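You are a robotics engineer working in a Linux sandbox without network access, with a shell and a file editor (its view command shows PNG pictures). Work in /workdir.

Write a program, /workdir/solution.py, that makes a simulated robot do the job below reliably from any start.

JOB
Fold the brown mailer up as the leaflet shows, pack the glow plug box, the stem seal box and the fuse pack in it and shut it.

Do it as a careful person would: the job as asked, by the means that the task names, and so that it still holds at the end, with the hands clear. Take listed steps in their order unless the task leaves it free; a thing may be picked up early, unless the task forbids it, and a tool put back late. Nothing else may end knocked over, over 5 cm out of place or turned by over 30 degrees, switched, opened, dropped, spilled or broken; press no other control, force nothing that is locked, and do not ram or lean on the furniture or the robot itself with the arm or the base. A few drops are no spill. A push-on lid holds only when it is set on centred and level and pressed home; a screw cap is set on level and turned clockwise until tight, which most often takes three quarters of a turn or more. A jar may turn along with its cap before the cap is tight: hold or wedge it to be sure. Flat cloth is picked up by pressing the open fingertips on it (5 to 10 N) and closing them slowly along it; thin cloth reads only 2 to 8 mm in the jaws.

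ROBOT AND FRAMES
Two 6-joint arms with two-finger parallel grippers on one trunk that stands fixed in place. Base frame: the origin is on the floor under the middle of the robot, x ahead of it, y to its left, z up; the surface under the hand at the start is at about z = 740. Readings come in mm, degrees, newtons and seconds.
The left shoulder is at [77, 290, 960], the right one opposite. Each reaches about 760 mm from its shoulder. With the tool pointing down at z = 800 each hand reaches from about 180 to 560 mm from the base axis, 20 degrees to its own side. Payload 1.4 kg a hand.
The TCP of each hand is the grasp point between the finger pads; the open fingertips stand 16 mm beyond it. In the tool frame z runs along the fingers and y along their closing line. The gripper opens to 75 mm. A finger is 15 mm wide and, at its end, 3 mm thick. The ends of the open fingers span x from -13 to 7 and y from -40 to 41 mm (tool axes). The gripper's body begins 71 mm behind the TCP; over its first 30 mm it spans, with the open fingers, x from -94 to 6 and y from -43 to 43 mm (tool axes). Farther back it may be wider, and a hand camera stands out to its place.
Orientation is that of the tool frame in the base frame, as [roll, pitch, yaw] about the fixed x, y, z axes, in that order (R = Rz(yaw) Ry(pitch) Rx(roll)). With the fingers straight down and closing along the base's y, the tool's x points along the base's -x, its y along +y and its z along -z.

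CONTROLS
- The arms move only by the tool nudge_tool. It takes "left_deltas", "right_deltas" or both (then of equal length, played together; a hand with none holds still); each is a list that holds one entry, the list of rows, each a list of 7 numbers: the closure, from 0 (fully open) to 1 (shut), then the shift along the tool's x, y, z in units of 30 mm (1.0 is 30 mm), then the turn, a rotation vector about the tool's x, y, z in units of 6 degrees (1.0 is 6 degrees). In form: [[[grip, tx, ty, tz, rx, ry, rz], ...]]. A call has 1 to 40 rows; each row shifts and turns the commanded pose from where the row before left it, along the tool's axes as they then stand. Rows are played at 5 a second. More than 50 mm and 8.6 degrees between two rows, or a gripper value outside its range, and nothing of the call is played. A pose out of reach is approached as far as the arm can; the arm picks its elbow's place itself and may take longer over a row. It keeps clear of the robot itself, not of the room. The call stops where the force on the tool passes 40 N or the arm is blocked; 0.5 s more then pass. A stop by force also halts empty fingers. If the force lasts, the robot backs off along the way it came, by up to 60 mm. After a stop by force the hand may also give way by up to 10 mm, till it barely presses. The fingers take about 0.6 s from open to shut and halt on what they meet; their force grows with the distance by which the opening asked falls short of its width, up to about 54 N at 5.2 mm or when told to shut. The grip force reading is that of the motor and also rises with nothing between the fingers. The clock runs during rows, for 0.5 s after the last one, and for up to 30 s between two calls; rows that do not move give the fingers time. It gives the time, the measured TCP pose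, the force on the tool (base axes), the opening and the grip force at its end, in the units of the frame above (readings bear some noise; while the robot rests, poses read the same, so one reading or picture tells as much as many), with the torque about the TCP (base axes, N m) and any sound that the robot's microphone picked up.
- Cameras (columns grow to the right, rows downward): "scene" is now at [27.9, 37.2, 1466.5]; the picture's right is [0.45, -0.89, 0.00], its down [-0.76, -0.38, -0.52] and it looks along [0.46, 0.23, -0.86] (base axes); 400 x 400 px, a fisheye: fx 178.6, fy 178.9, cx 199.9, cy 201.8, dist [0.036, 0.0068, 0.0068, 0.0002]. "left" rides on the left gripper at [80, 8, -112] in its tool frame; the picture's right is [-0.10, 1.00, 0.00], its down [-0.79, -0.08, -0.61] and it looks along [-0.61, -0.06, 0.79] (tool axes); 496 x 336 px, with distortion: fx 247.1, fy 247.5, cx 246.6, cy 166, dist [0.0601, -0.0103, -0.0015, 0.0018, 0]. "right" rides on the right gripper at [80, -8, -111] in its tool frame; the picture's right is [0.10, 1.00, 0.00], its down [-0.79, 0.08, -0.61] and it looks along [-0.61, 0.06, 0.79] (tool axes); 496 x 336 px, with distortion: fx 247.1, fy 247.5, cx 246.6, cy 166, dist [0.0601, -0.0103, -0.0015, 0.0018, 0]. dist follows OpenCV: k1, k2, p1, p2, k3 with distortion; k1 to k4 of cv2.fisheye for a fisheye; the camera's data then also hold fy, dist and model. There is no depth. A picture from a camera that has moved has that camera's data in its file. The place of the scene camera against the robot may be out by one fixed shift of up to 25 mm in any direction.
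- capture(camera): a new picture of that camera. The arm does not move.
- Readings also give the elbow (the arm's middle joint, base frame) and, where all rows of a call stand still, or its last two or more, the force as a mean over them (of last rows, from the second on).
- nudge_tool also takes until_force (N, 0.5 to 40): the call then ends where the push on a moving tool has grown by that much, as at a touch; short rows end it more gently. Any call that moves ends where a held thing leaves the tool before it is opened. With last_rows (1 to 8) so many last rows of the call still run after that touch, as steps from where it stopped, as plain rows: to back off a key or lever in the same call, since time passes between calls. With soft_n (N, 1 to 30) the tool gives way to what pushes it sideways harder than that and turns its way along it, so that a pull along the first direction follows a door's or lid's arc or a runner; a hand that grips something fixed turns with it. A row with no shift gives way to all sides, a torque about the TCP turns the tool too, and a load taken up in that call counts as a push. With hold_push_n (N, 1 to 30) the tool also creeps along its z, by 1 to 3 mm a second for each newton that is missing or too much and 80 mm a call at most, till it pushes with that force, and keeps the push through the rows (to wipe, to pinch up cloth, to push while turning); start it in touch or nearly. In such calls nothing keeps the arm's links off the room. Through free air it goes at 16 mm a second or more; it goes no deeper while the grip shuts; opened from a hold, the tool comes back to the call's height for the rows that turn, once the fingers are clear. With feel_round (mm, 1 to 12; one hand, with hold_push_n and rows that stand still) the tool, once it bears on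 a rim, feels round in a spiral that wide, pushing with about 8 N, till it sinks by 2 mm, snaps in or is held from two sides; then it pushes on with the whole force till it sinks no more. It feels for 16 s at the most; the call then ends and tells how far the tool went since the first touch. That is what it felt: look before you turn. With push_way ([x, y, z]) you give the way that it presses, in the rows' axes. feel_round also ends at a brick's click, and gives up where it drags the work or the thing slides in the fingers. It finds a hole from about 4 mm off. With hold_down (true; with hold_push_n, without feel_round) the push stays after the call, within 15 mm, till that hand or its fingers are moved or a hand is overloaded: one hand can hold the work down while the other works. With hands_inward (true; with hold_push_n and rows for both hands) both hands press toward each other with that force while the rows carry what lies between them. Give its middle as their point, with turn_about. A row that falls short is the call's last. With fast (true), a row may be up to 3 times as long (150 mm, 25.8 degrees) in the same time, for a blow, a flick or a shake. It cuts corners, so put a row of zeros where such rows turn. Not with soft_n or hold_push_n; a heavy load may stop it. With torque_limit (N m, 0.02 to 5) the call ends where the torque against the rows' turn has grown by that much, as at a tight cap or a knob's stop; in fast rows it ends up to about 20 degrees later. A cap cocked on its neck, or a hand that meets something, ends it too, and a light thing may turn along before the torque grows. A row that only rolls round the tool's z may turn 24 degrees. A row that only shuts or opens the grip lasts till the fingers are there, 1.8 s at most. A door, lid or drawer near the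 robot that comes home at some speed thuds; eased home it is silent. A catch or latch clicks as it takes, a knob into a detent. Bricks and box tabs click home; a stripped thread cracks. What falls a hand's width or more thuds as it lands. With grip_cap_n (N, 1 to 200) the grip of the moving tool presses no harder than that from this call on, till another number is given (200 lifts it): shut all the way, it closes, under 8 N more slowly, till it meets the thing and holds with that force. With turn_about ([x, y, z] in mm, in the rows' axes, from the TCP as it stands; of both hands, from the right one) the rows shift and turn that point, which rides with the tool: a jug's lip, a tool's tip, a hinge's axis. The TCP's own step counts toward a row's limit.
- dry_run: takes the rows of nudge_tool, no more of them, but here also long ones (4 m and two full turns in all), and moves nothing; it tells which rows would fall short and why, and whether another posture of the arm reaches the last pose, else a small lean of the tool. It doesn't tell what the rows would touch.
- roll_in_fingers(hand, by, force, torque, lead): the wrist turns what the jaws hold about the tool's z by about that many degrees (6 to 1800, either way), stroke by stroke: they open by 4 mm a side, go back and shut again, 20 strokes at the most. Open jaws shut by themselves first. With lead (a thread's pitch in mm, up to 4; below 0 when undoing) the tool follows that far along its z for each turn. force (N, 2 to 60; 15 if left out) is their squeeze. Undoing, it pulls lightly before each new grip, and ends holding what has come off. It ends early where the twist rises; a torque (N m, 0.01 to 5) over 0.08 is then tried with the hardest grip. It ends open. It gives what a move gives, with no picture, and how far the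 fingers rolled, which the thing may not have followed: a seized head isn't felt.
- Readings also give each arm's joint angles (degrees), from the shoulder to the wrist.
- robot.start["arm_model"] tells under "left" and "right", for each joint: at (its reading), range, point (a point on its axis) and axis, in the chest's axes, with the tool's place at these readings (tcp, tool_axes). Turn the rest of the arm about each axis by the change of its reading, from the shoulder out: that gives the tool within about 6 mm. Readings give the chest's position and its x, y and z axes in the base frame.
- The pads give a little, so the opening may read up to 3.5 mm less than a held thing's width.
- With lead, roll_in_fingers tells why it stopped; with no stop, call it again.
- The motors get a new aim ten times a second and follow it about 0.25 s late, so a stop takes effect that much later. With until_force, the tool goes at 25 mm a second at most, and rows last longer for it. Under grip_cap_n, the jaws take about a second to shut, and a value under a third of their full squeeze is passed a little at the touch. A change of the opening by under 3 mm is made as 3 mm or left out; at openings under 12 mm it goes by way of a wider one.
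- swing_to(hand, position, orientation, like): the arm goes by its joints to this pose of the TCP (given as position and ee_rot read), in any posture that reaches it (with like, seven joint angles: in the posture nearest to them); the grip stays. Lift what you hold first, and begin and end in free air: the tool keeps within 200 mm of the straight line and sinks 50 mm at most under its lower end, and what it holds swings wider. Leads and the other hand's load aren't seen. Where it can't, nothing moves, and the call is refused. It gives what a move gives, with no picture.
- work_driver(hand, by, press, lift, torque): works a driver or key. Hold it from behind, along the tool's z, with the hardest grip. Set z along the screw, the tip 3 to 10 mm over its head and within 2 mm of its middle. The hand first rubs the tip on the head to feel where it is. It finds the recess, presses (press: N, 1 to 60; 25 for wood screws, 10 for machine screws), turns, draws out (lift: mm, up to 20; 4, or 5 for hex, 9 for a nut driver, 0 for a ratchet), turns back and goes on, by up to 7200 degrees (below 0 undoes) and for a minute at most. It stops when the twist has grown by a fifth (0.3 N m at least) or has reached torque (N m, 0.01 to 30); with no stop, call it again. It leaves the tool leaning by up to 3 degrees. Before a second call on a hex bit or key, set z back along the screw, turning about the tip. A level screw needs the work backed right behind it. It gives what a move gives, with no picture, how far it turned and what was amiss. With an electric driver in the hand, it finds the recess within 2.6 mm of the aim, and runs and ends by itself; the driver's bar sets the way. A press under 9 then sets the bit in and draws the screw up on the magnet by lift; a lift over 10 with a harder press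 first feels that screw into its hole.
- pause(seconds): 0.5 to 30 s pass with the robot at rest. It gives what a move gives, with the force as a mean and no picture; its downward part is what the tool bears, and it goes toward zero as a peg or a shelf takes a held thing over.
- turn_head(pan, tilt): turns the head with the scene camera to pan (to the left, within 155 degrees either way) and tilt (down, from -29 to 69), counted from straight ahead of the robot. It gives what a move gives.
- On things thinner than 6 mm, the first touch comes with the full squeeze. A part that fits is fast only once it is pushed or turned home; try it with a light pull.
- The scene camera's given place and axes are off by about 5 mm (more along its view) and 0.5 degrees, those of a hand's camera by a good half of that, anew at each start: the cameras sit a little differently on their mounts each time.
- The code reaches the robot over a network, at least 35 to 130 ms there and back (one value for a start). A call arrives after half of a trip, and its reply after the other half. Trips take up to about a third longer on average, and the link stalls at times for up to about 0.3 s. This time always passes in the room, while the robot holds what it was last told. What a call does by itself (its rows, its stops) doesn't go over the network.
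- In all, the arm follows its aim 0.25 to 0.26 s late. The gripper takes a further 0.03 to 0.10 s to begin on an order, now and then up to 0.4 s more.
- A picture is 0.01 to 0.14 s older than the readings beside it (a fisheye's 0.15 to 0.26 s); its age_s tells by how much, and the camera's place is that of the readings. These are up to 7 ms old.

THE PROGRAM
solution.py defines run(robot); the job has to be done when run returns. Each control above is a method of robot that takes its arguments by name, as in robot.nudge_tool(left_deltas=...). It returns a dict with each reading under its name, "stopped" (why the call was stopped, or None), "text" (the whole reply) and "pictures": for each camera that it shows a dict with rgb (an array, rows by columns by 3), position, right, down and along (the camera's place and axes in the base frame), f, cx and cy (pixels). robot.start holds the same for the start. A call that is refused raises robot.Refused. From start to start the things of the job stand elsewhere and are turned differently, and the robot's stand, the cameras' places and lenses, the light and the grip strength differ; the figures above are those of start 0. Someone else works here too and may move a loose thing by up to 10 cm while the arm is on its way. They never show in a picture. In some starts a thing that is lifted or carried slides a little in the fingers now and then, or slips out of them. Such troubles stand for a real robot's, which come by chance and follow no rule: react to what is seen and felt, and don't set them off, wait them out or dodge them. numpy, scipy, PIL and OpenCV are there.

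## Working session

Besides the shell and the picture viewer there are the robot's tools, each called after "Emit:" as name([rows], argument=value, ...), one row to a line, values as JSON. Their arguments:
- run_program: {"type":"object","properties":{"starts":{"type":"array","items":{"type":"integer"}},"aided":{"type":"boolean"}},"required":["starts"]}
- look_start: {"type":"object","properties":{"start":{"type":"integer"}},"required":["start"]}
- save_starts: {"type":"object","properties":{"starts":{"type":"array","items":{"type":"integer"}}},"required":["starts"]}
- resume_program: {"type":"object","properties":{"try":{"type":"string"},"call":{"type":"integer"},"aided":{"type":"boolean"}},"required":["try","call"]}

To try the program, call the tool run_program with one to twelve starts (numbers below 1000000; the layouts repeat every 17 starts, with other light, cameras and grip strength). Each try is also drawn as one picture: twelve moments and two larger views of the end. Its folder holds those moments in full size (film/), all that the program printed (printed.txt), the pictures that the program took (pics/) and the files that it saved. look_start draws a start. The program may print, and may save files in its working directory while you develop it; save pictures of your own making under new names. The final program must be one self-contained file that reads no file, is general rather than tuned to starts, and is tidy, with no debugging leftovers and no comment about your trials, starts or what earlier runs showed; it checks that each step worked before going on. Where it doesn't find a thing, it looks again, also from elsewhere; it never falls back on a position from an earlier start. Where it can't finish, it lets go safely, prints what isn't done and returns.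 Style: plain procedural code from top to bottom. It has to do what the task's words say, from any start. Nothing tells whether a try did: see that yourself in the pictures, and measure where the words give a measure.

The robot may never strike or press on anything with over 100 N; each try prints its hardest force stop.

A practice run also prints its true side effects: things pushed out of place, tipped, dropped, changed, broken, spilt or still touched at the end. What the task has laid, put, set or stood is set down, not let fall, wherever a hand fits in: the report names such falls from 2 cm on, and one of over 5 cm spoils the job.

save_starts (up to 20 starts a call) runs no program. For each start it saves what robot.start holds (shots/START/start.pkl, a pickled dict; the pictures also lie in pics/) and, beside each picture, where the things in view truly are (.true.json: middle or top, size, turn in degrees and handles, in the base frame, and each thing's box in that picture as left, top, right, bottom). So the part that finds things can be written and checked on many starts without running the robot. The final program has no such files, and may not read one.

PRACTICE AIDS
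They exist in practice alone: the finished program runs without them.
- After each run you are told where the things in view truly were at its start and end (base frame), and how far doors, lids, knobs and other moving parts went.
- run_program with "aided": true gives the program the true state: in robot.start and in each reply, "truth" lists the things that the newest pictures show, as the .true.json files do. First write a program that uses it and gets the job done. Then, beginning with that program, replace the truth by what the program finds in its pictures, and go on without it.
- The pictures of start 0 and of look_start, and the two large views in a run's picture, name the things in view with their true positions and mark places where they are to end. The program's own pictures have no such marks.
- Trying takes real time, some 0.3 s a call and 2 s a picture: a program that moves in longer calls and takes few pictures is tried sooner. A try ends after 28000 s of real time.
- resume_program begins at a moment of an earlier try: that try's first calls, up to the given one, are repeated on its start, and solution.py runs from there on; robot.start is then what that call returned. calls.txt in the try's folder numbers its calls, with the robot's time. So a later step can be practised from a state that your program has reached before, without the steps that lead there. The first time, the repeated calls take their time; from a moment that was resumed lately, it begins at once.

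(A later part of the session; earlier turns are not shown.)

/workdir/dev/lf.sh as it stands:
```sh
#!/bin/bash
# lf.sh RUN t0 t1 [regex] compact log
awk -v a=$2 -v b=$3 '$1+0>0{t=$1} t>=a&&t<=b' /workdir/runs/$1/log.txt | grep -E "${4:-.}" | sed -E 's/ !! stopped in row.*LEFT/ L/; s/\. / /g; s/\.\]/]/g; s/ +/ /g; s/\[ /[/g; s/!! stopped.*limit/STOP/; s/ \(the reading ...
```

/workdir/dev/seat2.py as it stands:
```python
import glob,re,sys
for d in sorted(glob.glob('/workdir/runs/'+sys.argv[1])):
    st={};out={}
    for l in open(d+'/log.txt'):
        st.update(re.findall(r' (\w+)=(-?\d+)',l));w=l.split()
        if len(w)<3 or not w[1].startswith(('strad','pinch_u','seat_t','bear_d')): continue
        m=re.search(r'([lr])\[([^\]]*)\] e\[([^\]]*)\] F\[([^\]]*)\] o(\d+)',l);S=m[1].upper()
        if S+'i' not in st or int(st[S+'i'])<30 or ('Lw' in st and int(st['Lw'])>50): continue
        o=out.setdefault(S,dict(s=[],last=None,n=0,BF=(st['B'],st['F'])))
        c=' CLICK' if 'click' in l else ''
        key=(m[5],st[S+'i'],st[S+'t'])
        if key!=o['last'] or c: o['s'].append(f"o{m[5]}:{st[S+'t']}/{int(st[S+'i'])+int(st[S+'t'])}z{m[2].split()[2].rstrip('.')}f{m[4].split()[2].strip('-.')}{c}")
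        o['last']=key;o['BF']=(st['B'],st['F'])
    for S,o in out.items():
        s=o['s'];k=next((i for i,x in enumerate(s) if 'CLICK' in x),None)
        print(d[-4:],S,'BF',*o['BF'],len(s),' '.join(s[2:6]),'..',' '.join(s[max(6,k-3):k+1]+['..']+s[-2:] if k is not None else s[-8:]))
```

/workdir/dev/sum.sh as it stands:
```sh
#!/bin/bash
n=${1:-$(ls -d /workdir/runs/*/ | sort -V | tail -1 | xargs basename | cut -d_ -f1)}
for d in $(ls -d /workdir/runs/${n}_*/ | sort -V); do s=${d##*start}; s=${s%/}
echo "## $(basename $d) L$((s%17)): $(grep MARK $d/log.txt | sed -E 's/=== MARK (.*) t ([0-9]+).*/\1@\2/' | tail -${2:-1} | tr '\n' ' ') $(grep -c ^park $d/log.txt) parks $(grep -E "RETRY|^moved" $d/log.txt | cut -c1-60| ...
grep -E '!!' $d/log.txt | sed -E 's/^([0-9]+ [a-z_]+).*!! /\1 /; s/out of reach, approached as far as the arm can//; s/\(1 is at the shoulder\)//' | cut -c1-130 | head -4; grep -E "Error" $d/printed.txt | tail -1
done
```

Emit:
run_program(starts=[1751,1754,1755,1761,1766,1753,1757,1758], aided=true)

```text
start 1751: the program ran to its end; ended at 885 s after 470 calls; force stops 0; side effects: none; picture: runs/071_start1751/film.png
truly, at the start (base frame, mm): brown mailer middle [425.0, 25.0, 741.0], turned -102.0 degrees; glow plug box middle [462.0, 378.0, 748.0], turned -87.0 degrees; brown mailer inside top [428.0, 24.0, 743.0], turned -102.0 degrees; stem seal box middle [365.0, -343.0, 748.0], turned 170.0 degrees; fuse pack middle [514.0, -360.0, 748.0], turned 35.0 degrees; brown mailer right front ear middle [304.0, -80.0, 741.0], turned to -0.0 degrees (shut 90.0, open 0.0); brown mailer right wall top middle [388.0, -151.0, 741.0], turned to 0.0 degrees (shut 90.0, open 0.0); brown mailer right inner wall middle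 [380.0, -190.0, 741.0], turned to 0.0 degrees (shut 90.0, open 0.0); brown mailer right outer wall middle [396.0, -112.0, 741.0], turned to 0.0 degrees (shut 90.0, open 0.0); brown mailer front wall middle [329.0, 45.0, 741.0], turned to 0.0 degrees (shut 90.0, open 0.0); brown mailer right back ear middle [493.0, -120.0, 741.0], turned to 0.0 degrees (shut 90.0, open 0.0); brown mailer left inner wall middle [469.0, 239.0, 741.0], turned to 0.0 degrees (shut 90.0, open 0.0); brown mailer left front ear middle [356.0, 170.0, 741.0], turned to -0.0 degrees (shut 90.0, open 0.0); brown mailer back wall middle [521.0, 5.0, 741.0], turned to -0.0 degrees (shut 90.0, open 0.0); brown mailer left wall top middle [461.0, 201.0, 741.0], turned to 0.0 degrees (shut 90.0, open 0.0); brown mailer right lid wing middle [591.0, -132.0, 741.0], turned to 0.0 degrees (shut 90.0, open 0.0)
truly, at the end (base frame, mm): brown mailer middle [390.0, -21.0, 741.0], turned -88.0 degrees; glow plug box middle [462.0, 378.0, 748.0], turned -87.0 degrees; brown mailer inside top [394.0, -21.0, 743.0], turned -88.0 degrees; stem seal box middle [403.0, -421.0, 748.0], turned 179.0 degrees; fuse pack middle [514.0, -360.0, 748.0], turned 35.0 degrees; brown mailer left inner wall middle [382.0, 198.0, 743.0], turned to 1.0 degrees (shut 90.0, open 0.0); brown mailer right wall top middle [394.0, -121.0, 816.0], turned to 69.3 degrees (shut 90.0, open 0.0); brown mailer right front ear middle [355.0, -123.0, 780.0], turned to 89.6 degrees (shut 90.0, open 0.0); brown mailer right lid wing middle [472.0, -138.0, 874.0], turned to 0.0 degrees (shut 90.0, open 0.0); brown mailer right outer wall middle [394.0, -125.0, 778.0], turned to 89.9 degrees (shut 90.0, open 0.0)
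truly, parts that move: brown mailer right front ear turns from 90 (shut) to 0 (open) degrees: -0 at the start, -4.1 to 164.2 on the way, 89.6 at the end; brown mailer right wall top turns from 90 (shut) to 0 (open) degrees: 0 at the start, -0.1 to 91.8 on the way, 69.3 at the end; brown mailer right inner wall turns from 90 (shut) to 0 (open) degrees: 0 at the start, 0 to 112.4 on the way, 109.3 at the end; brown mailer right outer wall turns from 90 (shut) to 0 (open) degrees: 0 at the start, 0 to 90.4 on the way, 89.9 at the end; brown mailer front wall turns from 90 (shut) to 0 (open) degrees: 0 at the start, -0.1 to 123.7 on the way, 83 at the end; brown mailer right back ear turns from 90 (shut) to 0 (open) degrees: 0 at the start, 0 to 172 on the way, 89.6 at the end; brown mailer left inner wall turns from 90 (shut) to 0 (open) degrees: 0 at the start, 0 to 1 on the way, 1 at the end; brown mailer left front ear turns from 90 (shut) to 0 (open) degrees: -0 at the start, -0 to 164.8 on the way, 84.1 at the end

start 1754: the program crashed; ended at 2084 s after 1708 calls; force stops 0; side effects: parts mailer lid is still touched; parts mailer right dust is still touched; picture: runs/071_start1754/film.png
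truly, at the start (base frame, mm): brown mailer middle [396.0, 10.0, 741.0], turned 49.0 degrees; glow plug box middle [449.0, 433.0, 748.0], turned -152.0 degrees; brown mailer inside top [393.0, 13.0, 743.0], turned 49.0 degrees; stem seal box middle [400.0, -398.0, 748.0], turned -130.0 degrees; fuse pack middle [609.0, -204.0, 748.0], turned -109.0 degrees; brown mailer back wall middle [322.0, 74.0, 741.0], turned to -0.0 degrees (shut 90.0, open 0.0); brown mailer lid middle [249.0, 137.0, 741.0], turned to -0.0 degrees (shut 90.0, open 0.0); brown mailer right back ear middle [406.0, 170.0, 741.0], turned to 0.0 degrees (shut 90.0, open 0.0); brown mailer left wall top middle [279.0, -126.0, 741.0], turned to 0.0 degrees (shut 90.0, open 0.0); brown mailer left inner wall middle [253.0, -156.0, 741.0], turned to 0.0 degrees (shut 90.0, open 0.0); brown mailer right lid wing middle [327.0, 228.0, 741.0], turned to 0.0 degrees (shut 90.0, open 0.0); brown mailer left outer wall middle [305.0, -96.0, 741.0], turned to 0.0 degrees (shut 90.0, open 0.0); brown mailer left front ear middle [386.0, -149.0, 741.0], turned to -0.0 degrees (shut 90.0, open 0.0); brown mailer left back ear middle [240.0, -23.0, 741.0], turned to 0.0 degrees (shut 90.0, open 0.0); brown mailer left lid wing middle [171.0, 47.0, 741.0], turned to 0.0 degrees (shut 90.0, open 0.0); brown mailer tuck flap middle [178.0, 198.0, 741.0], turned to -0.0 degrees (shut 90.0, open 0.0)
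truly, at the end (base frame, mm): brown mailer middle [423.0, 5.0, 741.0], turned -97.0 degrees; glow plug box middle [427.0, 1.0, 768.0], turned 83.0 degrees; brown mailer inside top [427.0, 4.0, 743.0], turned -97.0 degrees; stem seal box middle [423.0, 32.0, 751.0], turned 175.0 degrees; fuse pack middle [418.0, -30.0, 751.0], turned 175.0 degrees; brown mailer right lid wing middle [461.0, -120.0, 874.0], turned to -0.0 degrees (shut 90.0, open 0.0); brown mailer left wall top middle [435.0, 104.0, 815.0], turned to 89.8 degrees (shut 90.0, open 0.0); brown mailer lid middle [475.0, -2.0, 874.0], turned to 6.3 degrees (shut 90.0, open 0.0); brown mailer left front ear middle [401.0, 108.0, 777.0], turned to 89.6 degrees (shut 90.0, open 0.0); brown mailer right wall top middle [411.0, -95.0, 815.0], turned to 89.7 degrees (shut 90.0, open 0.0); brown mailer left outer wall middle [436.0, 107.0, 778.0], turned to 89.6 degrees (shut 90.0, open 0.0); brown mailer tuck flap middle [464.0, 0.0, 966.0], turned to 0.0 degrees (shut 90.0, open 0.0); brown mailer left inner wall middle [435.0, 100.0, 779.0], turned to 89.6 degrees (shut 90.0, open 0.0); brown mailer left lid wing middle [490.0, 117.0, 874.0], turned to -1.0 degrees (shut 90.0, open 0.0); brown mailer left back ear middle [468.0, 100.0, 776.0], turned to 89.6 degrees (shut 90.0, open 0.0); brown mailer right inner wall middle [412.0, -91.0, 779.0], turned to 89.7 degrees (shut 90.0, open 0.0)
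truly, parts that move: brown mailer back wall turns from 90 (shut) to 0 (open) degrees: -0 at the start, -0 to 132.4 on the way, 90.9 at the end; brown mailer lid turns from 90 (shut) to 0 (open) degrees: -0 at the start, -2.7 to 7.1 on the way, 6.3 at the end; brown mailer right back ear turns from 90 (shut) to 0 (open) degrees: 0 at the start, 0 to 172 on the way, 89.5 at the end; brown mailer left wall top turns from 90 (shut) to 0 (open) degrees: 0 at the start, -0.1 to 99.5 on the way, 89.8 at the end; brown mailer left inner wall turns from 90 (shut) to 0 (open) degrees: 0 at the start, 0 to 109.5 on the way, 89.6 at the end; brown mailer right lid wing turns from 90 (shut) to 0 (open) degrees: 0 at the start, -0.3 to 0.1 on the way, -0 at the end; brown mailer left outer wall turns from 90 (shut) to 0 (open) degrees: 0 at the start, -1 to 90.3 on the way, 89.6 at the end; brown mailer left front ear turns from 90 (shut) to 0 (open) degrees: -0 at the start, -0 to 164.5 on the way, 89.6 at the end
ths, True)  #dev
    ~~~~~~^^^^^^^^^^^^^
  File "solution.py", line 1864, in report
    s += f"{h[0]}{tip_of(side).round()} e{(tip_of(side) - to_box(now['goal'][side][0])).round()} F{-(r[h + '_contact_force'] @ box_frame()[1]).round()} o{r[h + '_opening']:.0f} "
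                 ^^^^^^^^^^^^^^^^^^^^^^
    return array2string(a, max_line_width, precision, suppress_small, ' ', "")
    return _array2string(a, options, separator, prefix)
    return f(self, *args, **kwargs)
    format_function = _get_format_function(data, **options)
    return formatdict['float']()
           ~~~~~~~~~~~~~~~~~~~^^
    'float': lambda: FloatingFormat(
                     ~~~~~~~~~~~~~~^
        data, precision, floatmode, suppress, sign, legacy=legacy),
        ^^^^^^^^^^^^^^^^^^^^^^^^^^^^^^^^^^^^^^^^^^^^^^^^^^^^^^^^^^
    self.fillFormat(data)
    ~~~~~~~~~~~~~~~^^^^^^
    max_val = np.max(abs_non_zero)
    return _wrapreduction(a, np.maximum, 'max', axis, None, out,
                          keepdims=keepdims, initial=initial, where=where)
RecursionError: maximum recursion depth exceeded

start 1755: the program ran to its end; ended at 1367 s after 746 calls; force stops 1, the hardest at 42 N; side effects: none; picture: runs/071_start1755/film.png
truly, at the start (base frame, mm): brown mailer middle [512.0, -132.0, 741.0], turned 34.0 degrees; glow plug box middle [556.0, 367.0, 748.0], turned -16.0 degrees; brown mailer inside top [510.0, -128.0, 743.0], turned 34.0 degrees; stem seal box middle [446.0, -417.0, 748.0], turned 22.0 degrees; fuse pack middle [646.0, -327.0, 748.0], turned -59.0 degrees; brown mailer left inner wall middle [331.0, -254.0, 741.0], turned to 0.0 degrees (shut 90.0, open 0.0); brown mailer left wall top middle [363.0, -232.0, 741.0], turned to 0.0 degrees (shut 90.0, open 0.0); brown mailer left outer wall middle [396.0, -210.0, 741.0], turned to -0.0 degrees (shut 90.0, open 0.0); brown mailer left back ear middle [352.0, -123.0, 741.0], turned to 0.0 degrees (shut 90.0, open 0.0); brown mailer left lid wing middle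 [304.0, -37.0, 741.0], turned to 0.0 degrees (shut 90.0, open 0.0); brown mailer left front ear middle [461.0, -283.0, 741.0], turned to -0.0 degrees (shut 90.0, open 0.0); brown mailer tuck flap middle [351.0, 106.0, 741.0], turned to -0.0 degrees (shut 90.0, open 0.0); brown mailer lid middle [403.0, 30.0, 741.0], turned to -0.0 degrees (shut 90.0, open 0.0); brown mailer back wall middle [457.0, -50.0, 741.0], turned to -0.0 degrees (shut 90.0, open 0.0); brown mailer front wall middle [567.0, -213.0, 741.0], turned to 0.0 degrees (shut 90.0, open 0.0); brown mailer right lid wing middle [502.0, 97.0, 741.0], turned to 0.0 degrees (shut 90.0, open 0.0)
truly, at the end (base frame, mm): brown mailer middle [426.0, 12.0, 741.0], turned -94.0 degrees; glow plug box middle [431.0, 4.0, 768.0], turned -95.0 degrees; stem seal box middle [427.0, 39.0, 751.0], turned -4.0 degrees; fuse pack middle [425.0, -24.0, 751.0], turned -4.0 degrees
truly, parts that move: brown mailer left inner wall turns from 90 (shut) to 0 (open) degrees: 0 at the start, 0 to 111.4 on the way, 89.6 at the end; brown mailer left wall top turns from 90 (shut) to 0 (open) degrees: 0 at the start, -0.1 to 99.8 on the way, 89.8 at the end; brown mailer left outer wall turns from 90 (shut) to 0 (open) degrees: -0 at the start, -1.2 to 90.3 on the way, 89.6 at the end; brown mailer left back ear turns from 90 (shut) to 0 (open) degrees: 0 at the start, -0.8 to 169 on the way, 89.6 at the end; brown mailer left lid wing turns from 90 (shut) to 0 (open) degrees: 0 at the start, -6.2 to 172 on the way, 93.3 at the end; brown mailer left front ear turns from 90 (shut) to 0 (open) degrees: -0 at the start, -0 to 165.3 on the way, 89.5 at the end; brown mailer tuck flap turns from 90 (shut) to 0 (open) degrees: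 -0 at the start, -0 to 114.1 on the way, 88.1 at the end; brown mailer lid turns from 90 (shut) to 0 (open) degrees: -0 at the start, -3.5 to 91.5 on the way, 91.5 at the end

start 1761: the program ran to its end; ended at 1084 s after 594 calls; force stops 0; side effects: none; picture: runs/071_start1761/film.png
truly, at the start (base frame, mm): brown mailer middle [370.0, -74.0, 741.0], turned 48.0 degrees; brown mailer inside top [367.0, -71.0, 743.0], turned 48.0 degrees; stem seal box middle [257.0, -389.0, 748.0], turned 24.0 degrees; fuse pack middle [392.0, -339.0, 748.0], turned -46.0 degrees; brown mailer lid middle [226.0, 56.0, 741.0], turned to -0.0 degrees (shut 90.0, open 0.0); brown mailer back wall middle [297.0, -8.0, 741.0], turned to -0.0 degrees (shut 90.0, open 0.0); brown mailer left front ear middle [356.0, -234.0, 741.0], turned to -0.0 degrees (shut 90.0, open 0.0); brown mailer right lid wing middle [306.0, 145.0, 741.0], turned to 0.0 degrees (shut 90.0, open 0.0); brown mailer right back ear middle [384.0, 85.0, 741.0], turned to 0.0 degrees (shut 90.0, open 0.0); brown mailer tuck flap middle [157.0, 119.0, 741.0], turned to -0.0 degrees (shut 90.0, open 0.0); brown mailer left wall top middle [249.0, -208.0, 741.0], turned to 0.0 degrees (shut 90.0, open 0.0); brown mailer left back ear middle [213.0, -104.0, 741.0], turned to 0.0 degrees (shut 90.0, open 0.0); brown mailer left outer wall middle [276.0, -178.0, 741.0], turned to 0.0 degrees (shut 90.0, open 0.0); brown mailer left inner wall middle [223.0, -237.0, 741.0], turned to 0.0 degrees (shut 90.0, open 0.0); brown mailer front wall middle [442.0, -140.0, 741.0], turned to 0.0 degrees (shut 90.0, open 0.0); brown mailer right outer wall middle [464.0, 30.0, 741.0], turned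 to -0.0 degrees (shut 90.0, open 0.0)
truly, at the end (base frame, mm): brown mailer middle [399.0, -11.0, 741.0], turned -88.0 degrees; glow plug box middle [315.0, 425.0, 748.0], turned 154.0 degrees; brown mailer inside top [403.0, -11.0, 743.0], turned -88.0 degrees; stem seal box middle [362.0, -464.0, 748.0], turned 0.0 degrees; fuse pack middle [623.0, -443.0, 748.0], turned -1.0 degrees; brown mailer left inner wall middle [390.0, 208.0, 742.0], turned to 0.1 degrees (shut 90.0, open 0.0); brown mailer right front ear middle [365.0, -113.0, 780.0], turned to 89.6 degrees (shut 90.0, open 0.0); brown mailer right wall top middle [403.0, -111.0, 816.0], turned to 69.3 degrees (shut 90.0, open 0.0)
truly, parts that move: brown mailer lid turns from 90 (shut) to 0 (open) degrees: -0 at the start, -3.6 to -0 on the way, -0.2 at the end; brown mailer back wall turns from 90 (shut) to 0 (open) degrees: -0 at the start, -0.1 to 133.1 on the way, 83 at the end; brown mailer left front ear turns from 90 (shut) to 0 (open) degrees: -0 at the start, -0 to 164.8 on the way, 84.5 at the end; brown mailer right lid wing turns from 90 (shut) to 0 (open) degrees: 0 at the start, 0 to 0.1 on the way, 0 at the end; brown mailer right back ear turns from 90 (shut) to 0 (open) degrees: 0 at the start, 0 to 172 on the way, 89.6 at the end; brown mailer tuck flap turns from 90 (shut) to 0 (open) degrees: -0 at the start, -0 to -0 on the way, 0 at the end; brown mailer left wall top turns from 90 (shut) to 0 (open) degrees: 0 at the start, -0.1 to 1.2 on the way, -0 at the end; brown mailer left back ear turns from 90 (shut) to 0 (open) degrees: 0 at the start, 0 to 165.3 on the way, 85.3 at the end

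start 1766: the program ran to its end; ended at 1445 s after 784 calls; force stops 0; side effects: none; picture: runs/071_start1766/film.png
truly, at the start (base frame, mm): brown mailer middle [337.0, 103.0, 741.0], turned -85.0 degrees; glow plug box middle [438.0, 470.0, 748.0], turned -118.0 degrees; brown mailer inside top [341.0, 103.0, 743.0], turned -85.0 degrees; stem seal box middle [356.0, -239.0, 748.0], turned -144.0 degrees; fuse pack middle [495.0, -126.0, 748.0], turned -36.0 degrees; brown mailer left outer wall middle [326.0, 242.0, 741.0], turned to 0.0 degrees (shut 90.0, open 0.0); brown mailer left wall top middle [322.0, 282.0, 741.0], turned to 0.0 degrees (shut 90.0, open 0.0); brown mailer left inner wall middle [319.0, 321.0, 741.0], turned to 0.0 degrees (shut 90.0, open 0.0); brown mailer left front ear middle [230.0, 222.0, 741.0], turned to -0.0 degrees (shut 90.0, open 0.0); brown mailer left back ear middle [423.0, 238.0, 741.0], turned to 0.0 degrees (shut 90.0, open 0.0); brown mailer right front ear middle [252.0, -32.0, 741.0], turned to -0.0 degrees (shut 90.0, open 0.0); brown mailer right outer wall middle [349.0, -37.0, 741.0], turned to -0.0 degrees (shut 90.0, open 0.0); brown mailer right wall top middle [352.0, -77.0, 741.0], turned to 0.0 degrees (shut 90.0, open 0.0); brown mailer right inner wall middle [356.0, -116.0, 741.0], turned to 0.0 degrees (shut 90.0, open 0.0); brown mailer front wall middle [240.0, 95.0, 741.0], turned to 0.0 degrees (shut 90.0, open 0.0); brown mailer back wall middle [435.0, 111.0, 741.0], turned to -0.0 degrees (shut 90.0, open 0.0)
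truly, at the end (base frame, mm): brown mailer middle [424.0, 6.0, 741.0], turned -92.0 degrees; glow plug box middle [425.0, 1.0, 768.0], turned 88.0 degrees; stem seal box middle [421.0, 32.0, 751.0], turned 179.0 degrees; fuse pack middle [421.0, -31.0, 751.0], turned -1.0 degrees
truly, parts that move: brown mailer left outer wall turns from 90 (shut) to 0 (open) degrees: 0 at the start, -1.6 to 90.3 on the way, 89.6 at the end; brown mailer left wall top turns from 90 (shut) to 0 (open) degrees: 0 at the start, -0.1 to 99.4 on the way, 89.9 at the end; brown mailer left inner wall turns from 90 (shut) to 0 (open) degrees: 0 at the start, 0 to 112.7 on the way, 89.5 at the end; brown mailer left front ear turns from 90 (shut) to 0 (open) degrees: -0 at the start, -0 to 165.7 on the way, 89.5 at the end; brown mailer left back ear turns from 90 (shut) to 0 (open) degrees: 0 at the start, -0.3 to 165.1 on the way, 89.6 at the end; brown mailer right front ear turns from 90 (shut) to 0 (open) degrees: -0 at the start, -3.5 to 164.6 on the way, 89.5 at the end; brown mailer right outer wall turns from 90 (shut) to 0 (open) degrees: -0 at the start, -0 to 90.5 on the way, 89.6 at the end; brown mailer right wall top turns from 90 (shut) to 0 (open) degrees: 0 at the start, -0.1 to 91.8 on the way, 90.8 at the end

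start 1753: the program ran to its end; ended at 1281 s after 711 calls; force stops 0; side effects: none; picture: runs/071_start1753/film.png
truly, at the start (base frame, mm): brown mailer middle [395.0, 63.0, 741.0], turned -83.0 degrees; glow plug box middle [376.0, 465.0, 748.0], turned 153.0 degrees; brown mailer inside top [399.0, 63.0, 743.0], turned -83.0 degrees; stem seal box middle [296.0, -296.0, 748.0], turned -100.0 degrees; fuse pack middle [577.0, -160.0, 748.0], turned 160.0 degrees; brown mailer left front ear middle [284.0, 178.0, 741.0], turned to -0.0 degrees (shut 90.0, open 0.0); brown mailer left outer wall middle [378.0, 202.0, 741.0], turned to 0.0 degrees (shut 90.0, open 0.0); brown mailer front wall middle [298.0, 51.0, 741.0], turned to 0.0 degrees (shut 90.0, open 0.0); brown mailer right front ear middle [314.0, -75.0, 741.0], turned to -0.0 degrees (shut 90.0, open 0.0); brown mailer left wall top middle [374.0, 241.0, 741.0], turned to 0.0 degrees (shut 90.0, open 0.0); brown mailer right wall top middle [416.0, -116.0, 741.0], turned to 0.0 degrees (shut 90.0, open 0.0); brown mailer right outer wall middle [411.0, -76.0, 741.0], turned to -0.0 degrees (shut 90.0, open 0.0); brown mailer right inner wall middle [420.0, -155.0, 741.0], turned to 0.0 degrees (shut 90.0, open 0.0); brown mailer left inner wall middle [369.0, 280.0, 741.0], turned to 0.0 degrees (shut 90.0, open 0.0); brown mailer left back ear middle [476.0, 201.0, 741.0], turned to 0.0 degrees (shut 90.0, open 0.0); brown mailer back wall middle [492.0, 74.0, 741.0], turned to -0.0 degrees (shut 90.0, open 0.0)
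truly, at the end (base frame, mm): brown mailer middle [423.0, 13.0, 741.0], turned -92.0 degrees; glow plug box middle [423.0, 3.0, 768.0], turned 86.0 degrees; stem seal box middle [420.0, 35.0, 751.0], turned 179.0 degrees; fuse pack middle [418.0, -27.0, 751.0], turned 179.0 degrees; brown mailer left wall top middle [425.0, 113.0, 815.0], turned to 89.1 degrees (shut 90.0, open 0.0)
truly, parts that move: brown mailer left front ear turns from 90 (shut) to 0 (open) degrees: -0 at the start, -0 to 166.3 on the way, 89.5 at the end; brown mailer left outer wall turns from 90 (shut) to 0 (open) degrees: 0 at the start, -1 to 90.3 on the way, 89.6 at the end; brown mailer front wall turns from 90 (shut) to 0 (open) degrees: 0 at the start, -0.3 to 125.6 on the way, 89.4 at the end; brown mailer right front ear turns from 90 (shut) to 0 (open) degrees: -0 at the start, -3.9 to 164.8 on the way, 89.5 at the end; brown mailer left wall top turns from 90 (shut) to 0 (open) degrees: 0 at the start, -0.1 to 99.6 on the way, 89.1 at the end; brown mailer right wall top turns from 90 (shut) to 0 (open) degrees: 0 at the start, 0 to 99.1 on the way, 91.6 at the end; brown mailer right outer wall turns from 90 (shut) to 0 (open) degrees: -0 at the start, -0 to 90.4 on the way, 89.6 at the end; brown mailer right inner wall turns from 90 (shut) to 0 (open) degrees: 0 at the start, 0 to 112 on the way, 87.8 at the end

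start 1757: the program ran to its end; ended at 1376 s after 742 calls; force stops 0; side effects: none; picture: runs/071_start1757/film.png
truly, at the start (base frame, mm): brown mailer middle [364.0, -122.0, 741.0], turned -83.0 degrees; glow plug box middle [528.0, 219.0, 748.0], turned 97.0 degrees; brown mailer inside top [368.0, -121.0, 743.0], turned -83.0 degrees; stem seal box middle [613.0, -378.0, 748.0], turned 62.0 degrees; fuse pack middle [425.0, -463.0, 748.0], turned 177.0 degrees; brown mailer right wall top middle [386.0, -300.0, 741.0], turned to 0.0 degrees (shut 90.0, open 0.0); brown mailer left front ear middle [252.0, -7.0, 741.0], turned to -0.0 degrees (shut 90.0, open 0.0); brown mailer right inner wall middle [390.0, -339.0, 741.0], turned to 0.0 degrees (shut 90.0, open 0.0); brown mailer left wall top middle [342.0, 57.0, 741.0], turned to 0.0 degrees (shut 90.0, open 0.0); brown mailer right outer wall middle [381.0, -261.0, 741.0], turned to 0.0 degrees (shut 90.0, open 0.0); brown mailer right front ear middle [283.0, -260.0, 741.0], turned to 0.0 degrees (shut 90.0, open 0.0); brown mailer left inner wall middle [337.0, 96.0, 741.0], turned to 0.0 degrees (shut 90.0, open 0.0); brown mailer left outer wall middle [347.0, 17.0, 741.0], turned to 0.0 degrees (shut 90.0, open 0.0); brown mailer right back ear middle [475.0, -237.0, 741.0], turned to 0.0 degrees (shut 90.0, open 0.0); brown mailer left back ear middle [444.0, 17.0, 741.0], turned to 0.0 degrees (shut 90.0, open 0.0); brown mailer front wall middle [267.0, -134.0, 741.0], turned to 0.0 degrees (shut 90.0, open 0.0)
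truly, at the end (base frame, mm): brown mailer middle [422.0, 10.0, 741.0], turned -94.0 degrees; glow plug box middle [424.0, 3.0, 768.0], turned 84.0 degrees; stem seal box middle [427.0, 36.0, 751.0], turned -4.0 degrees; fuse pack middle [423.0, -28.0, 751.0], turned 176.0 degrees
truly, parts that move: brown mailer right wall top turns from 90 (shut) to 0 (open) degrees: 0 at the start, -0.1 to 99.6 on the way, 91.5 at the end; brown mailer left front ear turns from 90 (shut) to 0 (open) degrees: -0 at the start, -0 to 164.1 on the way, 89.5 at the end; brown mailer right inner wall turns from 90 (shut) to 0 (open) degrees: 0 at the start, 0 to 112.2 on the way, 87.9 at the end; brown mailer left wall top turns from 90 (shut) to 0 (open) degrees: 0 at the start, -0.1 to 99.7 on the way, 90.6 at the end; brown mailer right outer wall turns from 90 (shut) to 0 (open) degrees: 0 at the start, 0 to 90.4 on the way, 89.6 at the end; brown mailer right front ear turns from 90 (shut) to 0 (open) degrees: 0 at the start, -4 to 163.9 on the way, 89.5 at the end; brown mailer left inner wall turns from 90 (shut) to 0 (open) degrees: 0 at the start, 0 to 109.5 on the way, 88.9 at the end; brown mailer left outer wall turns from 90 (shut) to 0 (open) degrees: 0 at the start, -1.3 to 90.3 on the way, 89.6 at the end

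start 1758: the program ran to its end; ended at 989 s after 529 calls; force stops 0; side effects: none; picture: runs/071_start1758/film.png
truly, at the start (base frame, mm): brown mailer middle [347.0, 171.0, 741.0], turned -99.0 degrees; glow plug box middle [288.0, 499.0, 748.0], turned -134.0 degrees; brown mailer inside top [351.0, 171.0, 743.0], turned -99.0 degrees; stem seal box middle [424.0, -156.0, 748.0], turned 95.0 degrees; fuse pack middle [237.0, -204.0, 748.0], turned -105.0 degrees; brown mailer right inner wall middle [311.0, -45.0, 741.0], turned to 0.0 degrees (shut 90.0, open 0.0); brown mailer left outer wall middle [370.0, 309.0, 741.0], turned to 0.0 degrees (shut 90.0, open 0.0); brown mailer right wall top middle [317.0, -6.0, 741.0], turned to 0.0 degrees (shut 90.0, open 0.0); brown mailer left wall top middle [377.0, 349.0, 741.0], turned to 0.0 degrees (shut 90.0, open 0.0); brown mailer left front ear middle [273.0, 313.0, 741.0], turned to -0.0 degrees (shut 90.0, open 0.0); brown mailer right outer wall middle [324.0, 33.0, 741.0], turned to -0.0 degrees (shut 90.0, open 0.0); brown mailer left inner wall middle [383.0, 387.0, 741.0], turned to 0.0 degrees (shut 90.0, open 0.0); brown mailer right front ear middle [231.0, 61.0, 741.0], turned to -0.0 degrees (shut 90.0, open 0.0); brown mailer left back ear middle [463.0, 281.0, 741.0], turned to 0.0 degrees (shut 90.0, open 0.0); brown mailer right back ear middle [421.0, 29.0, 741.0], turned to 0.0 degrees (shut 90.0, open 0.0); brown mailer front wall middle [251.0, 187.0, 741.0], turned to 0.0 degrees (shut 90.0, open 0.0)
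truly, at the end (base frame, mm): brown mailer middle [403.0, -7.0, 741.0], turned -87.0 degrees; glow plug box middle [288.0, 499.0, 748.0], turned -134.0 degrees; brown mailer inside top [407.0, -7.0, 743.0], turned -87.0 degrees; stem seal box middle [625.0, -378.0, 748.0], turned 1.0 degrees; fuse pack middle [503.0, -380.0, 748.0], turned -180.0 degrees; brown mailer left inner wall middle [392.0, 212.0, 743.0], turned to 0.8 degrees (shut 90.0, open 0.0); brown mailer right front ear middle [370.0, -109.0, 780.0], turned to 89.6 degrees (shut 90.0, open 0.0)
truly, parts that move: brown mailer right inner wall turns from 90 (shut) to 0 (open) degrees: 0 at the start, 0 to 112.5 on the way, 109.3 at the end; brown mailer left outer wall turns from 90 (shut) to 0 (open) degrees: 0 at the start, -1.1 to 3.3 on the way, 0.2 at the end; brown mailer right wall top turns from 90 (shut) to 0 (open) degrees: 0 at the start, -0.1 to 98.2 on the way, 69.4 at the end; brown mailer left wall top turns from 90 (shut) to 0 (open) degrees: 0 at the start, -0.1 to 1.2 on the way, 0.7 at the end; brown mailer left front ear turns from 90 (shut) to 0 (open) degrees: -0 at the start, -0 to 165.8 on the way, 86.2 at the end; brown mailer right outer wall turns from 90 (shut) to 0 (open) degrees: -0 at the start, -0 to 90.4 on the way, 89.9 at the end; brown mailer left inner wall turns from 90 (shut) to 0 (open) degrees: 0 at the start, 0 to 1.1 on the way, 0.8 at the end; brown mailer right front ear turns from 90 (shut) to 0 (open) degrees: -0 at the start, -4 to 165 on the way, 89.6 at the end
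```

```bash
cd /workdir; dev/sum.sh 071; python3 dev/seat2.py '071*'; grep -h "^flat" runs/071*/log.txt | tr '\n' ' '
```

```text
## 071_start1751 L0: gave up@872  1 parks RETRY seat RETRY seat RETRY seat 
656 roll_side stopped in row 9 (right hand): LEFT
663 straddle_s stopped in row 8 (right hand): LEFT
720 pinch_unde stopped in row 2 (right hand): LEFT
780 pinch_unde stopped in row 3 (right hand): LEFT
## 071_start1753 L2: shut@1280  2 parks 
98 set_down stopped in row 4 (right hand): LEFT
702 roll_side stopped in row 8 (right hand): LEFT
708 straddle_s stopped in row 8 (right hand): LEFT
748 pinch_unde stopped in row 1 (right hand): LEFT
## 071_start1754 L3: packed@1262  3 parks moved [436. -80.  17.] [432. -64.  25.] moved [ 436. -120.   -3.] [ 440. -108.    7.] moved [ 436. -200.  -23.] [ 444. -180.  -13.] moved [ 396. -160.  -43.] [ 416. -172.  -31.] moved [ 356. -120.  -63.] [ 372. -136.  -53.] moved [356. -80. -83.] [364. -96. -73.] RETRY pack 
839 straddle_s stopped in row 6 (right hand): LEFT
841 move stopped in row 5 (right hand): LEFT
864 pinch_unde stopped in row 2 (right hand): LEFT
883 pinch_unde stopped in row 4 (right hand): LEFT
RecursionError: maximum recursion depth exceeded
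## 071_start1755 L4: shut@1366  2 parks moved [456. -80.   7.] [468. -84.  15.] moved [436. -60. -13.] [452. -64.  -5.] moved [416. -60. -33.] [428. -60. -25.] moved [376. -20. -53.] [388. -28. -45.] RETRY seat 
763 roll_side stopped in row 9 (right hand): LEFT
769 straddle_s stopped in row 4 (right hand): LEFT
771 move stopped in row 6 (right hand): LEFT
795 pinch_unde stopped in row 2 (right hand): LEFT
## 071_start1757 L6: shut@1376  3 parks 
866 pinch_unde stopped in row 4 (right hand): LEFT
1337 tuck_in stopped in row 3 (right hand): LEFT
1341 tuck_in stopped in row 2 (right hand): LEFT
## 071_start1758 L7: gave up@976  2 parks RETRY seat RETRY seat RETRY seat 
767 straddle_s stopped in row 6 (right hand): LEFT
806 pinch_unde stopped in row 5 (right hand): LEFT
852 pinch_unde stopped in row 3 (right hand): LEFT
852 move stopped in row 1 (right hand): LEFT
## 071_start1761 L10: gave up@1071  2 parks moved [ 436. -160.   17.] [ 428. -156.   25.] moved [ 436. -200.   -3.] [ 440. -192.    7.] moved [ 436. -200.  -23.] [ 444. -200.  -13.] moved [ 396. -200.  -43.] [ 408. -208.  -35.] moved [ 356. -160.  -63.] [ 372. -176.  -53.] moved [ 356. -120.  -83.] [ 360. -136.  -73.] moved [ 356.  -60. -103.] [360. -80. -95.] RETRY seat RETRY seat RETRY seat 
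850 roll_side stopped in row 9 (right hand): LEFT
856 straddle_s stopped in row 5 (right hand): LEFT
868 withdraw stopped in row 5 (right hand): LEFT
877 pinch_unde stopped in row 2 (right hand): LEFT
## 071_start1766 L15: shut@1444  2 parks RETRY seat RETRY seat 
728 straddle_s stopped in row 6 (right hand): LEFT
731 move stopped in row 6 (right hand): LEFT
756 pinch_unde stopped in row 2 (right hand): LEFT
830 pinch_unde stopped in row 5 (right hand): LEFT
1751 R BF 83 83 101 o9:68/180z13f4 o22:71/173z13f2 o16:72/175z16f6 o15:72/175z14f10 .. o9:70/180z18f7 o15:70/179z18f10 o8:69/180z18f9 o15:70/179z18f11 o8:69/181z17f13 o15:70/177z17f11 o8:69/180z17f21 o15:70/179z17f18
1753 R BF 88 87 40 o9:68/180z12f0 o22:70/178z12f0 o15:70/178z18f2 o15:70/177z14f9 .. o15:76/180z15f12 o15:77/179z15f10 o9:79/181z15f10 o15:80/179z15f11 CLICK .. o15:92/180z14f0 o30:92/180z20f2
1753 L BF 89 89 34 o9:70/180z14f2 o22:69/179z13f1 o15:69/179z19f3 o15:70/179z14f9 .. o15:77/179z17f1 o8:78/180z16f0 o16:78/179z16f1 o16:81/180z14f13 CLICK .. o14:89/179z15f0 o29:89/179z20f3
1754 R BF 88 87 36 o9:68/180z12f3 o22:70/177z12f1 o14:70/177z17f2 o15:70/176z15f9 .. o15:73/179z17f6 o15:76/179z16f11 o9:78/180z16f11 o15:81/180z16f13 CLICK .. o14:90/179z15f0 o30:90/179z23f3
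1754 L BF 89 90 25 o8:71/180z12f2 o22:69/178z13f0 o14:69/179z19f2 o15:70/179z15f10 .. o14:77/179z16f1 o8:78/180z16f0 o15:78/179z16f0 o15:81/179z14f10 CLICK .. o14:90/179z15f1 o30:90/179z22f3
1755 R BF 88 88 54 o9:68/180z12f1 o22:71/175z12f1 o15:71/175z20f2 o9:70/180z15f11 .. o9:77/181z17f3 o15:77/179z17f3 o9:79/181z17f2 o15:80/179z16f5 CLICK .. o15:89/180z17f1 o30:89/180z22f3
1755 L BF 89 89 19 o9:69/180z13f2 o22:70/178z13f1 o15:70/178z19f3 o15:70/177z14f13 .. o15:76/179z15f0 o9:79/180z15f0 o15:79/179z15f1 o9:80/180z15f1 CLICK .. o15:90/180z15f0 o30:90/180z21f2
1757 R BF 88 87 38 o8:68/180z15f4 o21:70/178z14f1 o15:70/178z21f1 o9:70/180z14f8 .. o15:70/179z16f15 o8:71/180z17f7 o15:78/179z15f19 o15:81/180z15f17 CLICK .. o15:92/180z15f3 o30:92/180z18f3
1757 L BF 89 90 14 o9:71/181z14f3 o21:69/179z14f2 o15:69/179z18f2 o15:70/179z14f10 .. o9:72/180z13f11 o15:80/179z13f6 CLICK .. o15:91/180z14f0 o30:91/180z21f3
1758 R BF 83 83 97 o8:68/180z13f2 o22:71/174z13f1 o16:72/174z16f8 o15:72/175z17f1 .. o14:69/178z15f4 o8:68/180z15f3 o14:70/176z15f3 o8:69/180z15f8 o15:69/175z15f5 o15:70/175z14f15 o8:70/180z15f14 o16:70/179z15f12
1761 R BF 83 83 98 o9:67/180z13f5 o22:72/174z12f1 o16:72/175z15f8 o15:71/174z16f0 .. o14:69/179z15f3 o8:70/180z15f3 o16:69/178z15f3 o16:70/179z15f8 o8:69/180z15f9 o14:70/175z15f0 o8:70/180z14f16 o16:69/179z16f1
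1766 R BF 88 87 103 o9:68/180z13f1 o22:69/172z14f0 o15:71/175z16f4 o9:69/180z14f12 .. o15:70/178z18f27 o8:70/181z18f26 o15:78/180z18f25 o15:80/179z17f26 CLICK .. o14:91/179z18f10 o29:91/179z15f0
1766 L BF 89 89 17 o9:67/180z14f4 o22:74/170z14f1 o15:70/178z19f3 o9:74/180z15f3 .. o15:80/179z15f1 o15:80/179z15f3 CLICK .. o16:90/179z14f16 o31:90/179z23f2
flat 0.0 flat 0.0 flat 0.0 flat 0.0 flat 0.0 flat 0.0 flat 0.0 flat 0.0 flat 0.0 flat 0.0 flat 0.0 flat 0.0 flat 0.0 
```

```bash
cd /workdir && dev/lf.sh 071_start1758 735 830 | cut -c1-140 | awk 'NR<=22 || (NR-22)%3!=1' | head -62
```

```text
735 clamp_ears l[-75 -0 74] e[-0 -0 -2] F[1 5 -12] o74 B=88 Lfe=88 Lw=-2 lid=-2
736 clamp_ears l[-76 3 74] e[-0 2 -2] F[2 4 -12] o75 B=86 Lbe=99
737 clamp_ears l[-75 1 73] e[0 -0 -0] F[2 -2 -14] o75 B=87 F=88 Lbe=96 Lfe=90 lid=-1
739 release_fr r[51 -65 55] e[1 3 1] F[-1 1 0] o46 B=86 F=89
740 release_fr r[63 -65 101] e[-0 2 -1] F[0 0 2] o46 
752 roll_side r[225 -13 30] e[-0 -5 2] F[-1 -1 2] o0 
758 roll_side r[93 -12 92] e[1 -4 2] F[-2 2 -3] o62 Rfe=90 Ri=14 Ro=90 Rt=25
760 roll_side r[79 -8 70] e[-2 -0 4] F[-2 2 -1] o59 Ri=13 Rt=65
763 roll_side r[87 -5 42] e[-3 3 5] F[-3 1 -6] o30 box(383,2,-90) Lbe=99 Lfe=92 Rbe=91 Ri=45 Rt=98
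765 straddle_s r[85 -6 15] e[0 2 3] F[-0 0 -2] o39 Rbe=90 Ri=58 Ro=89
767 straddle_s r[93 -5 15] e[-5 3 3] F[0 -0 -0] o22 box(384,2,-90) Lbe=100 Ri=91 Rt=79 L
769 move l[-74 3 73] e[1 2 -1] F[4 -0 -16] o75 r[96 -5 13] e[-2 3 1] F[2 -2 -0] o15 box(384,3,-90) B=85 Lbe=99 Lfe=94 Ri=105 Ro=90 Rt=70
770 straddle_s r[97 -6 13] e[-3 2 1] F[1 -1 -2] o8 box(384,4,-90) Lbe=100 Lfe=95 Ri=112 Rt=68
772 straddle_s r[98 -6 13] e[-2 2 1] F[-2 2 -1] o22 Lbe=101 Ri=103 Rt=71
774 straddle_s r[99 8 16] e[-1 -10 -2] F[-1 5 -8] o16 box(386,3,-89) F=90 Lbe=102 Lfe=93 Ri=102 Rt=72
776 release_ea l[-86 -4 92] e[-1 3 -6] F[-1 -3 2] o75 box(391,3,-88) B=83 F=89 Lbe=89 Lfe=88
782 pinch_unde r[99 15 17] e[-1 -3 -0] F[0 1 -1] o15 box(392,2,-89) Ri=103
784 pinch_unde r[99 14 17] e[-1 -4 -0] F[-0 1 -4] o9 box(394,4,-90) F=86 Ri=110 Rt=70
786 pinch_unde r[100 16 17] e[0 -2 -1] F[-1 2 -2] o15 box(395,3,-90) F=83 Ri=108 Rt=69
787 pinch_unde r[100 16 17] e[0 -2 -1] F[-1 0 -1] o15 
789 pinch_unde r[100 16 17] e[0 -2 -0] F[1 0 -2] o13 box(395,2,-90) Ri=107
790 pinch_unde r[99 17 18] e[-1 -1 1] F[-1 0 -2] o15 box(396,4,-90) Ri=110
793 pinch_unde r[99 18 18] e[-1 -0 1] F[-2 2 -2] o8 box(396,5,-90) Rt=70
795 pinch_unde r[99 18 18] e[-0 -0 1] F[-0 1 -0] o14 box(396,4,-90) Rt=69
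797 pinch_unde r[99 18 18] e[-1 -0 0] F[-1 2 -2] o8 Rt=70
799 pinch_unde r[100 18 18] e[0 0 0] F[2 -0 -3] o14 box(396,2,-90) Ri=106
802 pinch_unde r[99 18 17] e[-1 0 1] F[-3 4 -6] o9 box(397,4,-90) Ri=111 Rt=69
803 pinch_unde r[100 18 17] e[0 0 1] F[-0 -0 -3] o15 Ri=108
806 pinch_unde r[100 18 17] e[0 0 1] F[0 0 -1] o9 Lbe=88 Lfe=87 Ri=110 Rt=70 L
809 move l[-476 -153 221] e[0 -0 1] F[-1 -1 -1] o75 r[100 18 16] e[-0 0 1] F[-0 1 -2] o9 
811 pinch_unde r[100 18 16] e[0 0 1] F[-1 0 -1] o15 
813 pinch_unde r[100 18 16] e[0 0 1] F[-1 0 -2] o8 Rt=70
815 pinch_unde r[100 18 16] e[-0 -0 0] F[-1 1 -1] o14 
817 pinch_unde r[100 18 16] e[-0 -0 1] F[1 -1 0] o8 Rt=70
819 pinch_unde r[100 17 15] e[1 -1 2] F[0 0 -2] o16 
821 pinch_unde r[100 17 15] e[0 -1 1] F[-2 3 -3] o9 box(397,3,-90) Rt=70
824 pinch_unde r[99 17 15] e[-0 -1 1] F[-1 2 -3] o15 
826 pinch_unde r[100 18 15] e[-0 -0 1] F[-0 -0 -2] o12 box(397,4,-90) Ri=110
828 pinch_unde r[99 18 15] e[-0 0 1] F[-1 2 -5] o15 
```

```bash
cd /workdir && awk '/MARK packed/{f=1} f' runs/071_start1754/log.txt | head -12 | cut -c1-260; grep -n -B2 -A12 "short by" runs/071_start1754/calls.txt | tail -5 | cut -c1-300; awk '/MARK sides/{f=1} /MARK packed/{exit} f' runs/071_start1754/log.txt | grep -vE "^[0-9]+ (pick_up|put_in)" | cut -c1-200 | head -40
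```

```text
=== MARK packed t 1262.2 (422,5,-97) Lfe=90 Li=89 Lt=90 Rbe=90 B=89 Lbe=90 Rfe=90 Ri=90 Ro=90 Rt=90 F=90 Lo=90 own [421.   5. -97.]
measured [422.3   3.1 -96.9] {} 44 of 55
measured [422.4   3.6 -97.1] {} 42 of 54
measured [422.1   5.  -97.2] {'lid': 0} 225 of 294
1282 pinch_edge r[ 77.  56. 157.] e[-0. -2.  3.] F[-0.  2. -1.] o66  
1284 pinch_edge r[ 77.  57. 157.] e[-0. -1.  3.] F[-0.  0. -3.] o2  B=90 lid=2
1285 hold_lid r[ 76.  49. 156.] e[-1. -2.  3.] F[ 0. -4. -1.] o2  B=91 lid=6
1289 fold_wing l[-213.  -39.  104.] e[   6. -153.  -97.] F[-0.  3.  0.] o70   !! left hand out of reach, approached as far as the arm can: row 13 (row 13: joint 4 at its end (1 is at the shoulder); short by 2.0 mm and 7.0 degrees)
1290 move r[ 76.  49. 156.] e[-1. -2.  3.] F[ 0. -3. -1.] o2 l[-208.  -46.  103.] e[  11. -160.  -98.] F[ 0.  0. -1.] o70   !! left hand out of reach, approached as far as the arm can: row 3 (row 3: joint 4 at its end (1 is at the shoulder); short by 2.0 mm an
1291 move r[ 77.  50. 156.] e[-0. -1.  3.] F[-1.  5. -2.] o2 l[-208.  -45.  103.] e[  11. -159.  -98.] F[-0.  4. -1.] o70   !! left hand out of reach, approached as far as the arm can: row 1 (row 1: joint 4 at its end (1 is at the shoulder); short by 4.0 mm an
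1291 move r[ 76.  51. 156.] e[-1. -0.  3.] F[-2.  0. -2.] o2 l[-207.  -45.  102.] e[  12. -160.  -99.] F[-0.  3. -1.] o70   !! left hand out of reach, approached as far as the arm can: row 1 (row 1: joint 4 at its end (1 is at the shoulder); short by 4.0 mm an
1292 move r[ 76.  51. 156.] e[-1. -0.  3.] F[-0. -2. -3.] o2 l[-206.  -45.  101.] e[  12. -160. -100.] F[-1.  3. -1.] o70   !! left hand out of reach, approached as far as the arm can: row 1 (row 1: joint 4 at its end (1 is at the shoulder); short by 4.0 mm an
=== MARK sides t 1043.6 (418,8,-95) Lfe=90 Li=89 Lt=90 Rbe=90 B=89 Lbe=90 Rfe=90 Ri=90 Ro=90 Rt=90 F=90 Lo=90 own [417.   6. -94.]
measured [417.7   7.2 -94.2] {} 34 of 46
carton stem seal box [ 457.2 -440.7   -0.2] 0.69 0.99 [463.0, -442.0, 748.0] -180.0
held 53.1 1.3790148851758204
1068 set_down r[444.  77.  43.] e[ 1.  1. -2.] F[ 0. -1.  3.] o53  
1070 set_down r[384.  51.  42.] e[-2. -3. -3.] F[-1. -3.  1.] o53  
1071 set_down r[327.  30.  43.] e[-2. -3. -2.] F[-0. -3.  2.] o53  
1073 set_down r[271.   8.  42.] e[-1. -3. -3.] F[ 1. -1.  2.] o53  
1074 set_down r[212. -11.  44.] e[-2. -0. -1.] F[-0.  1.  2.] o53  
1076 set_down r[212. -10. 107.] e[-2.  1. -1.] F[-0. -1.  3.] o53  
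1079 set_down r[-29.   4. 108.] e[-3. -0. -0.] F[-5.  3.  1.] o53  
1082 set_down r[-26.   2.  22.] e[-0. -2.  1.] F[ 0.  0. -1.] o53  
set [-25.8   2.5   6.8] 53.1 {'name': 'stem seal box', 'centre': [417.0, 35.0, 751.0], 'size': [85.0, 54.0, 17.0], 'yaw': 177.0, 'tilt': 0, 'foot_top_z': [743.0, 760.0]}
1095 set_down r[-26.   2.   8.] e[-0. -2.  4.] F[0. 1. 1.] o64  
1097 set_down r[-28.   4. 112.] e[-2.  0. -3.] F[-1.  1.  1.] o64  
measured [417.7   6.8 -94.4] {} 31 of 49
carton fuse pack [ 576.2 -439.2    1.2] 0.87 0.96 [580.0, -439.0, 748.0] -179.0
held 45.5 1.6214600394271201
1127 set_down r[431. 196.  41.] e[-1.  0. -4.] F[ 1. -0.  2.] o46  
1128 set_down r[392. 141.  41.] e[-1. -4. -4.] F[-1. -3.  1.] o46  
1130 set_down r[353.  90.  41.] e[-2. -3. -4.] F[-0. -4.  2.] o46  
1132 set_down r[314.  38.  42.] e[-2. -3. -3.] F[ 0. -3.  1.] o46  
1133 set_down r[276. -15.  42.] e[-1. -4. -3.] F[ 2. -3.  2.] o46  
1135 set_down r[275. -10. 107.] e[-2.  1. -1.] F[0. 0. 2.] o46  
1138 set_down r[ 35.   4. 108.] e[-2. -0. -0.] F[-3.  3. -0.] o46  
1141 set_down r[36.  1. 22.] e[-1. -3.  1.] F[ 1.  0. -2.] o46  
set [36.   1.8  6.1] 45.5 {'name': 'fuse pack', 'centre': [414.0, -28.0, 751.0], 'size': [76.0, 46.0, 17.0], 'yaw': 176.0, 'tilt': 0, 'foot_top_z': [743.0, 760.0]}
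1153 set_down r[35.  2.  7.] e[-2. -2.  3.] F[-1.  0. -0.] o56  
1155 set_down r[ 33.   5. 112.] e[-4.  1. -3.] F[-1.  0.  2.] o56  
measured [418.2   7.1 -94.2] {} 28 of 41
carton glow plug box [446.9 433.8  28. ] 0.81 0.87 [449.0, 433.0, 748.0] -152.0
held 41.8 0.6391842707075738
1186 set_down l[-431.    1.   43.] e[-1. -0. -2.] F[1. 0. 1.] o32   !! stopped in row 3 (left hand): LEFT
1187 move r[ 500. -152.  220.] e[ 1.  1. -0.] F[0. 2. 2.] o75 l[-430.    1.   43.] e[-0.  0. -2.] F[ 2. -2.  1.] o17  
1189 set_down l[-430.    2.   44.] e[-0.  0. -1.] F[1. 0. 2.] o52  
1194 set_down l[ 11.   9. 117.] e[1. 2. 2.] F[ 2.  4. -0.] o52  box(422,5,-97) lid=-1
RETRY pack
measured [421.4   4.8 -96.5] {} 44 of 56
carton glow plug box [450.1 436.8  29. ] 0.81 0.9 [453.0, 436.0, 748.0] -151.0
held 41.5 0.29518611294304264
```

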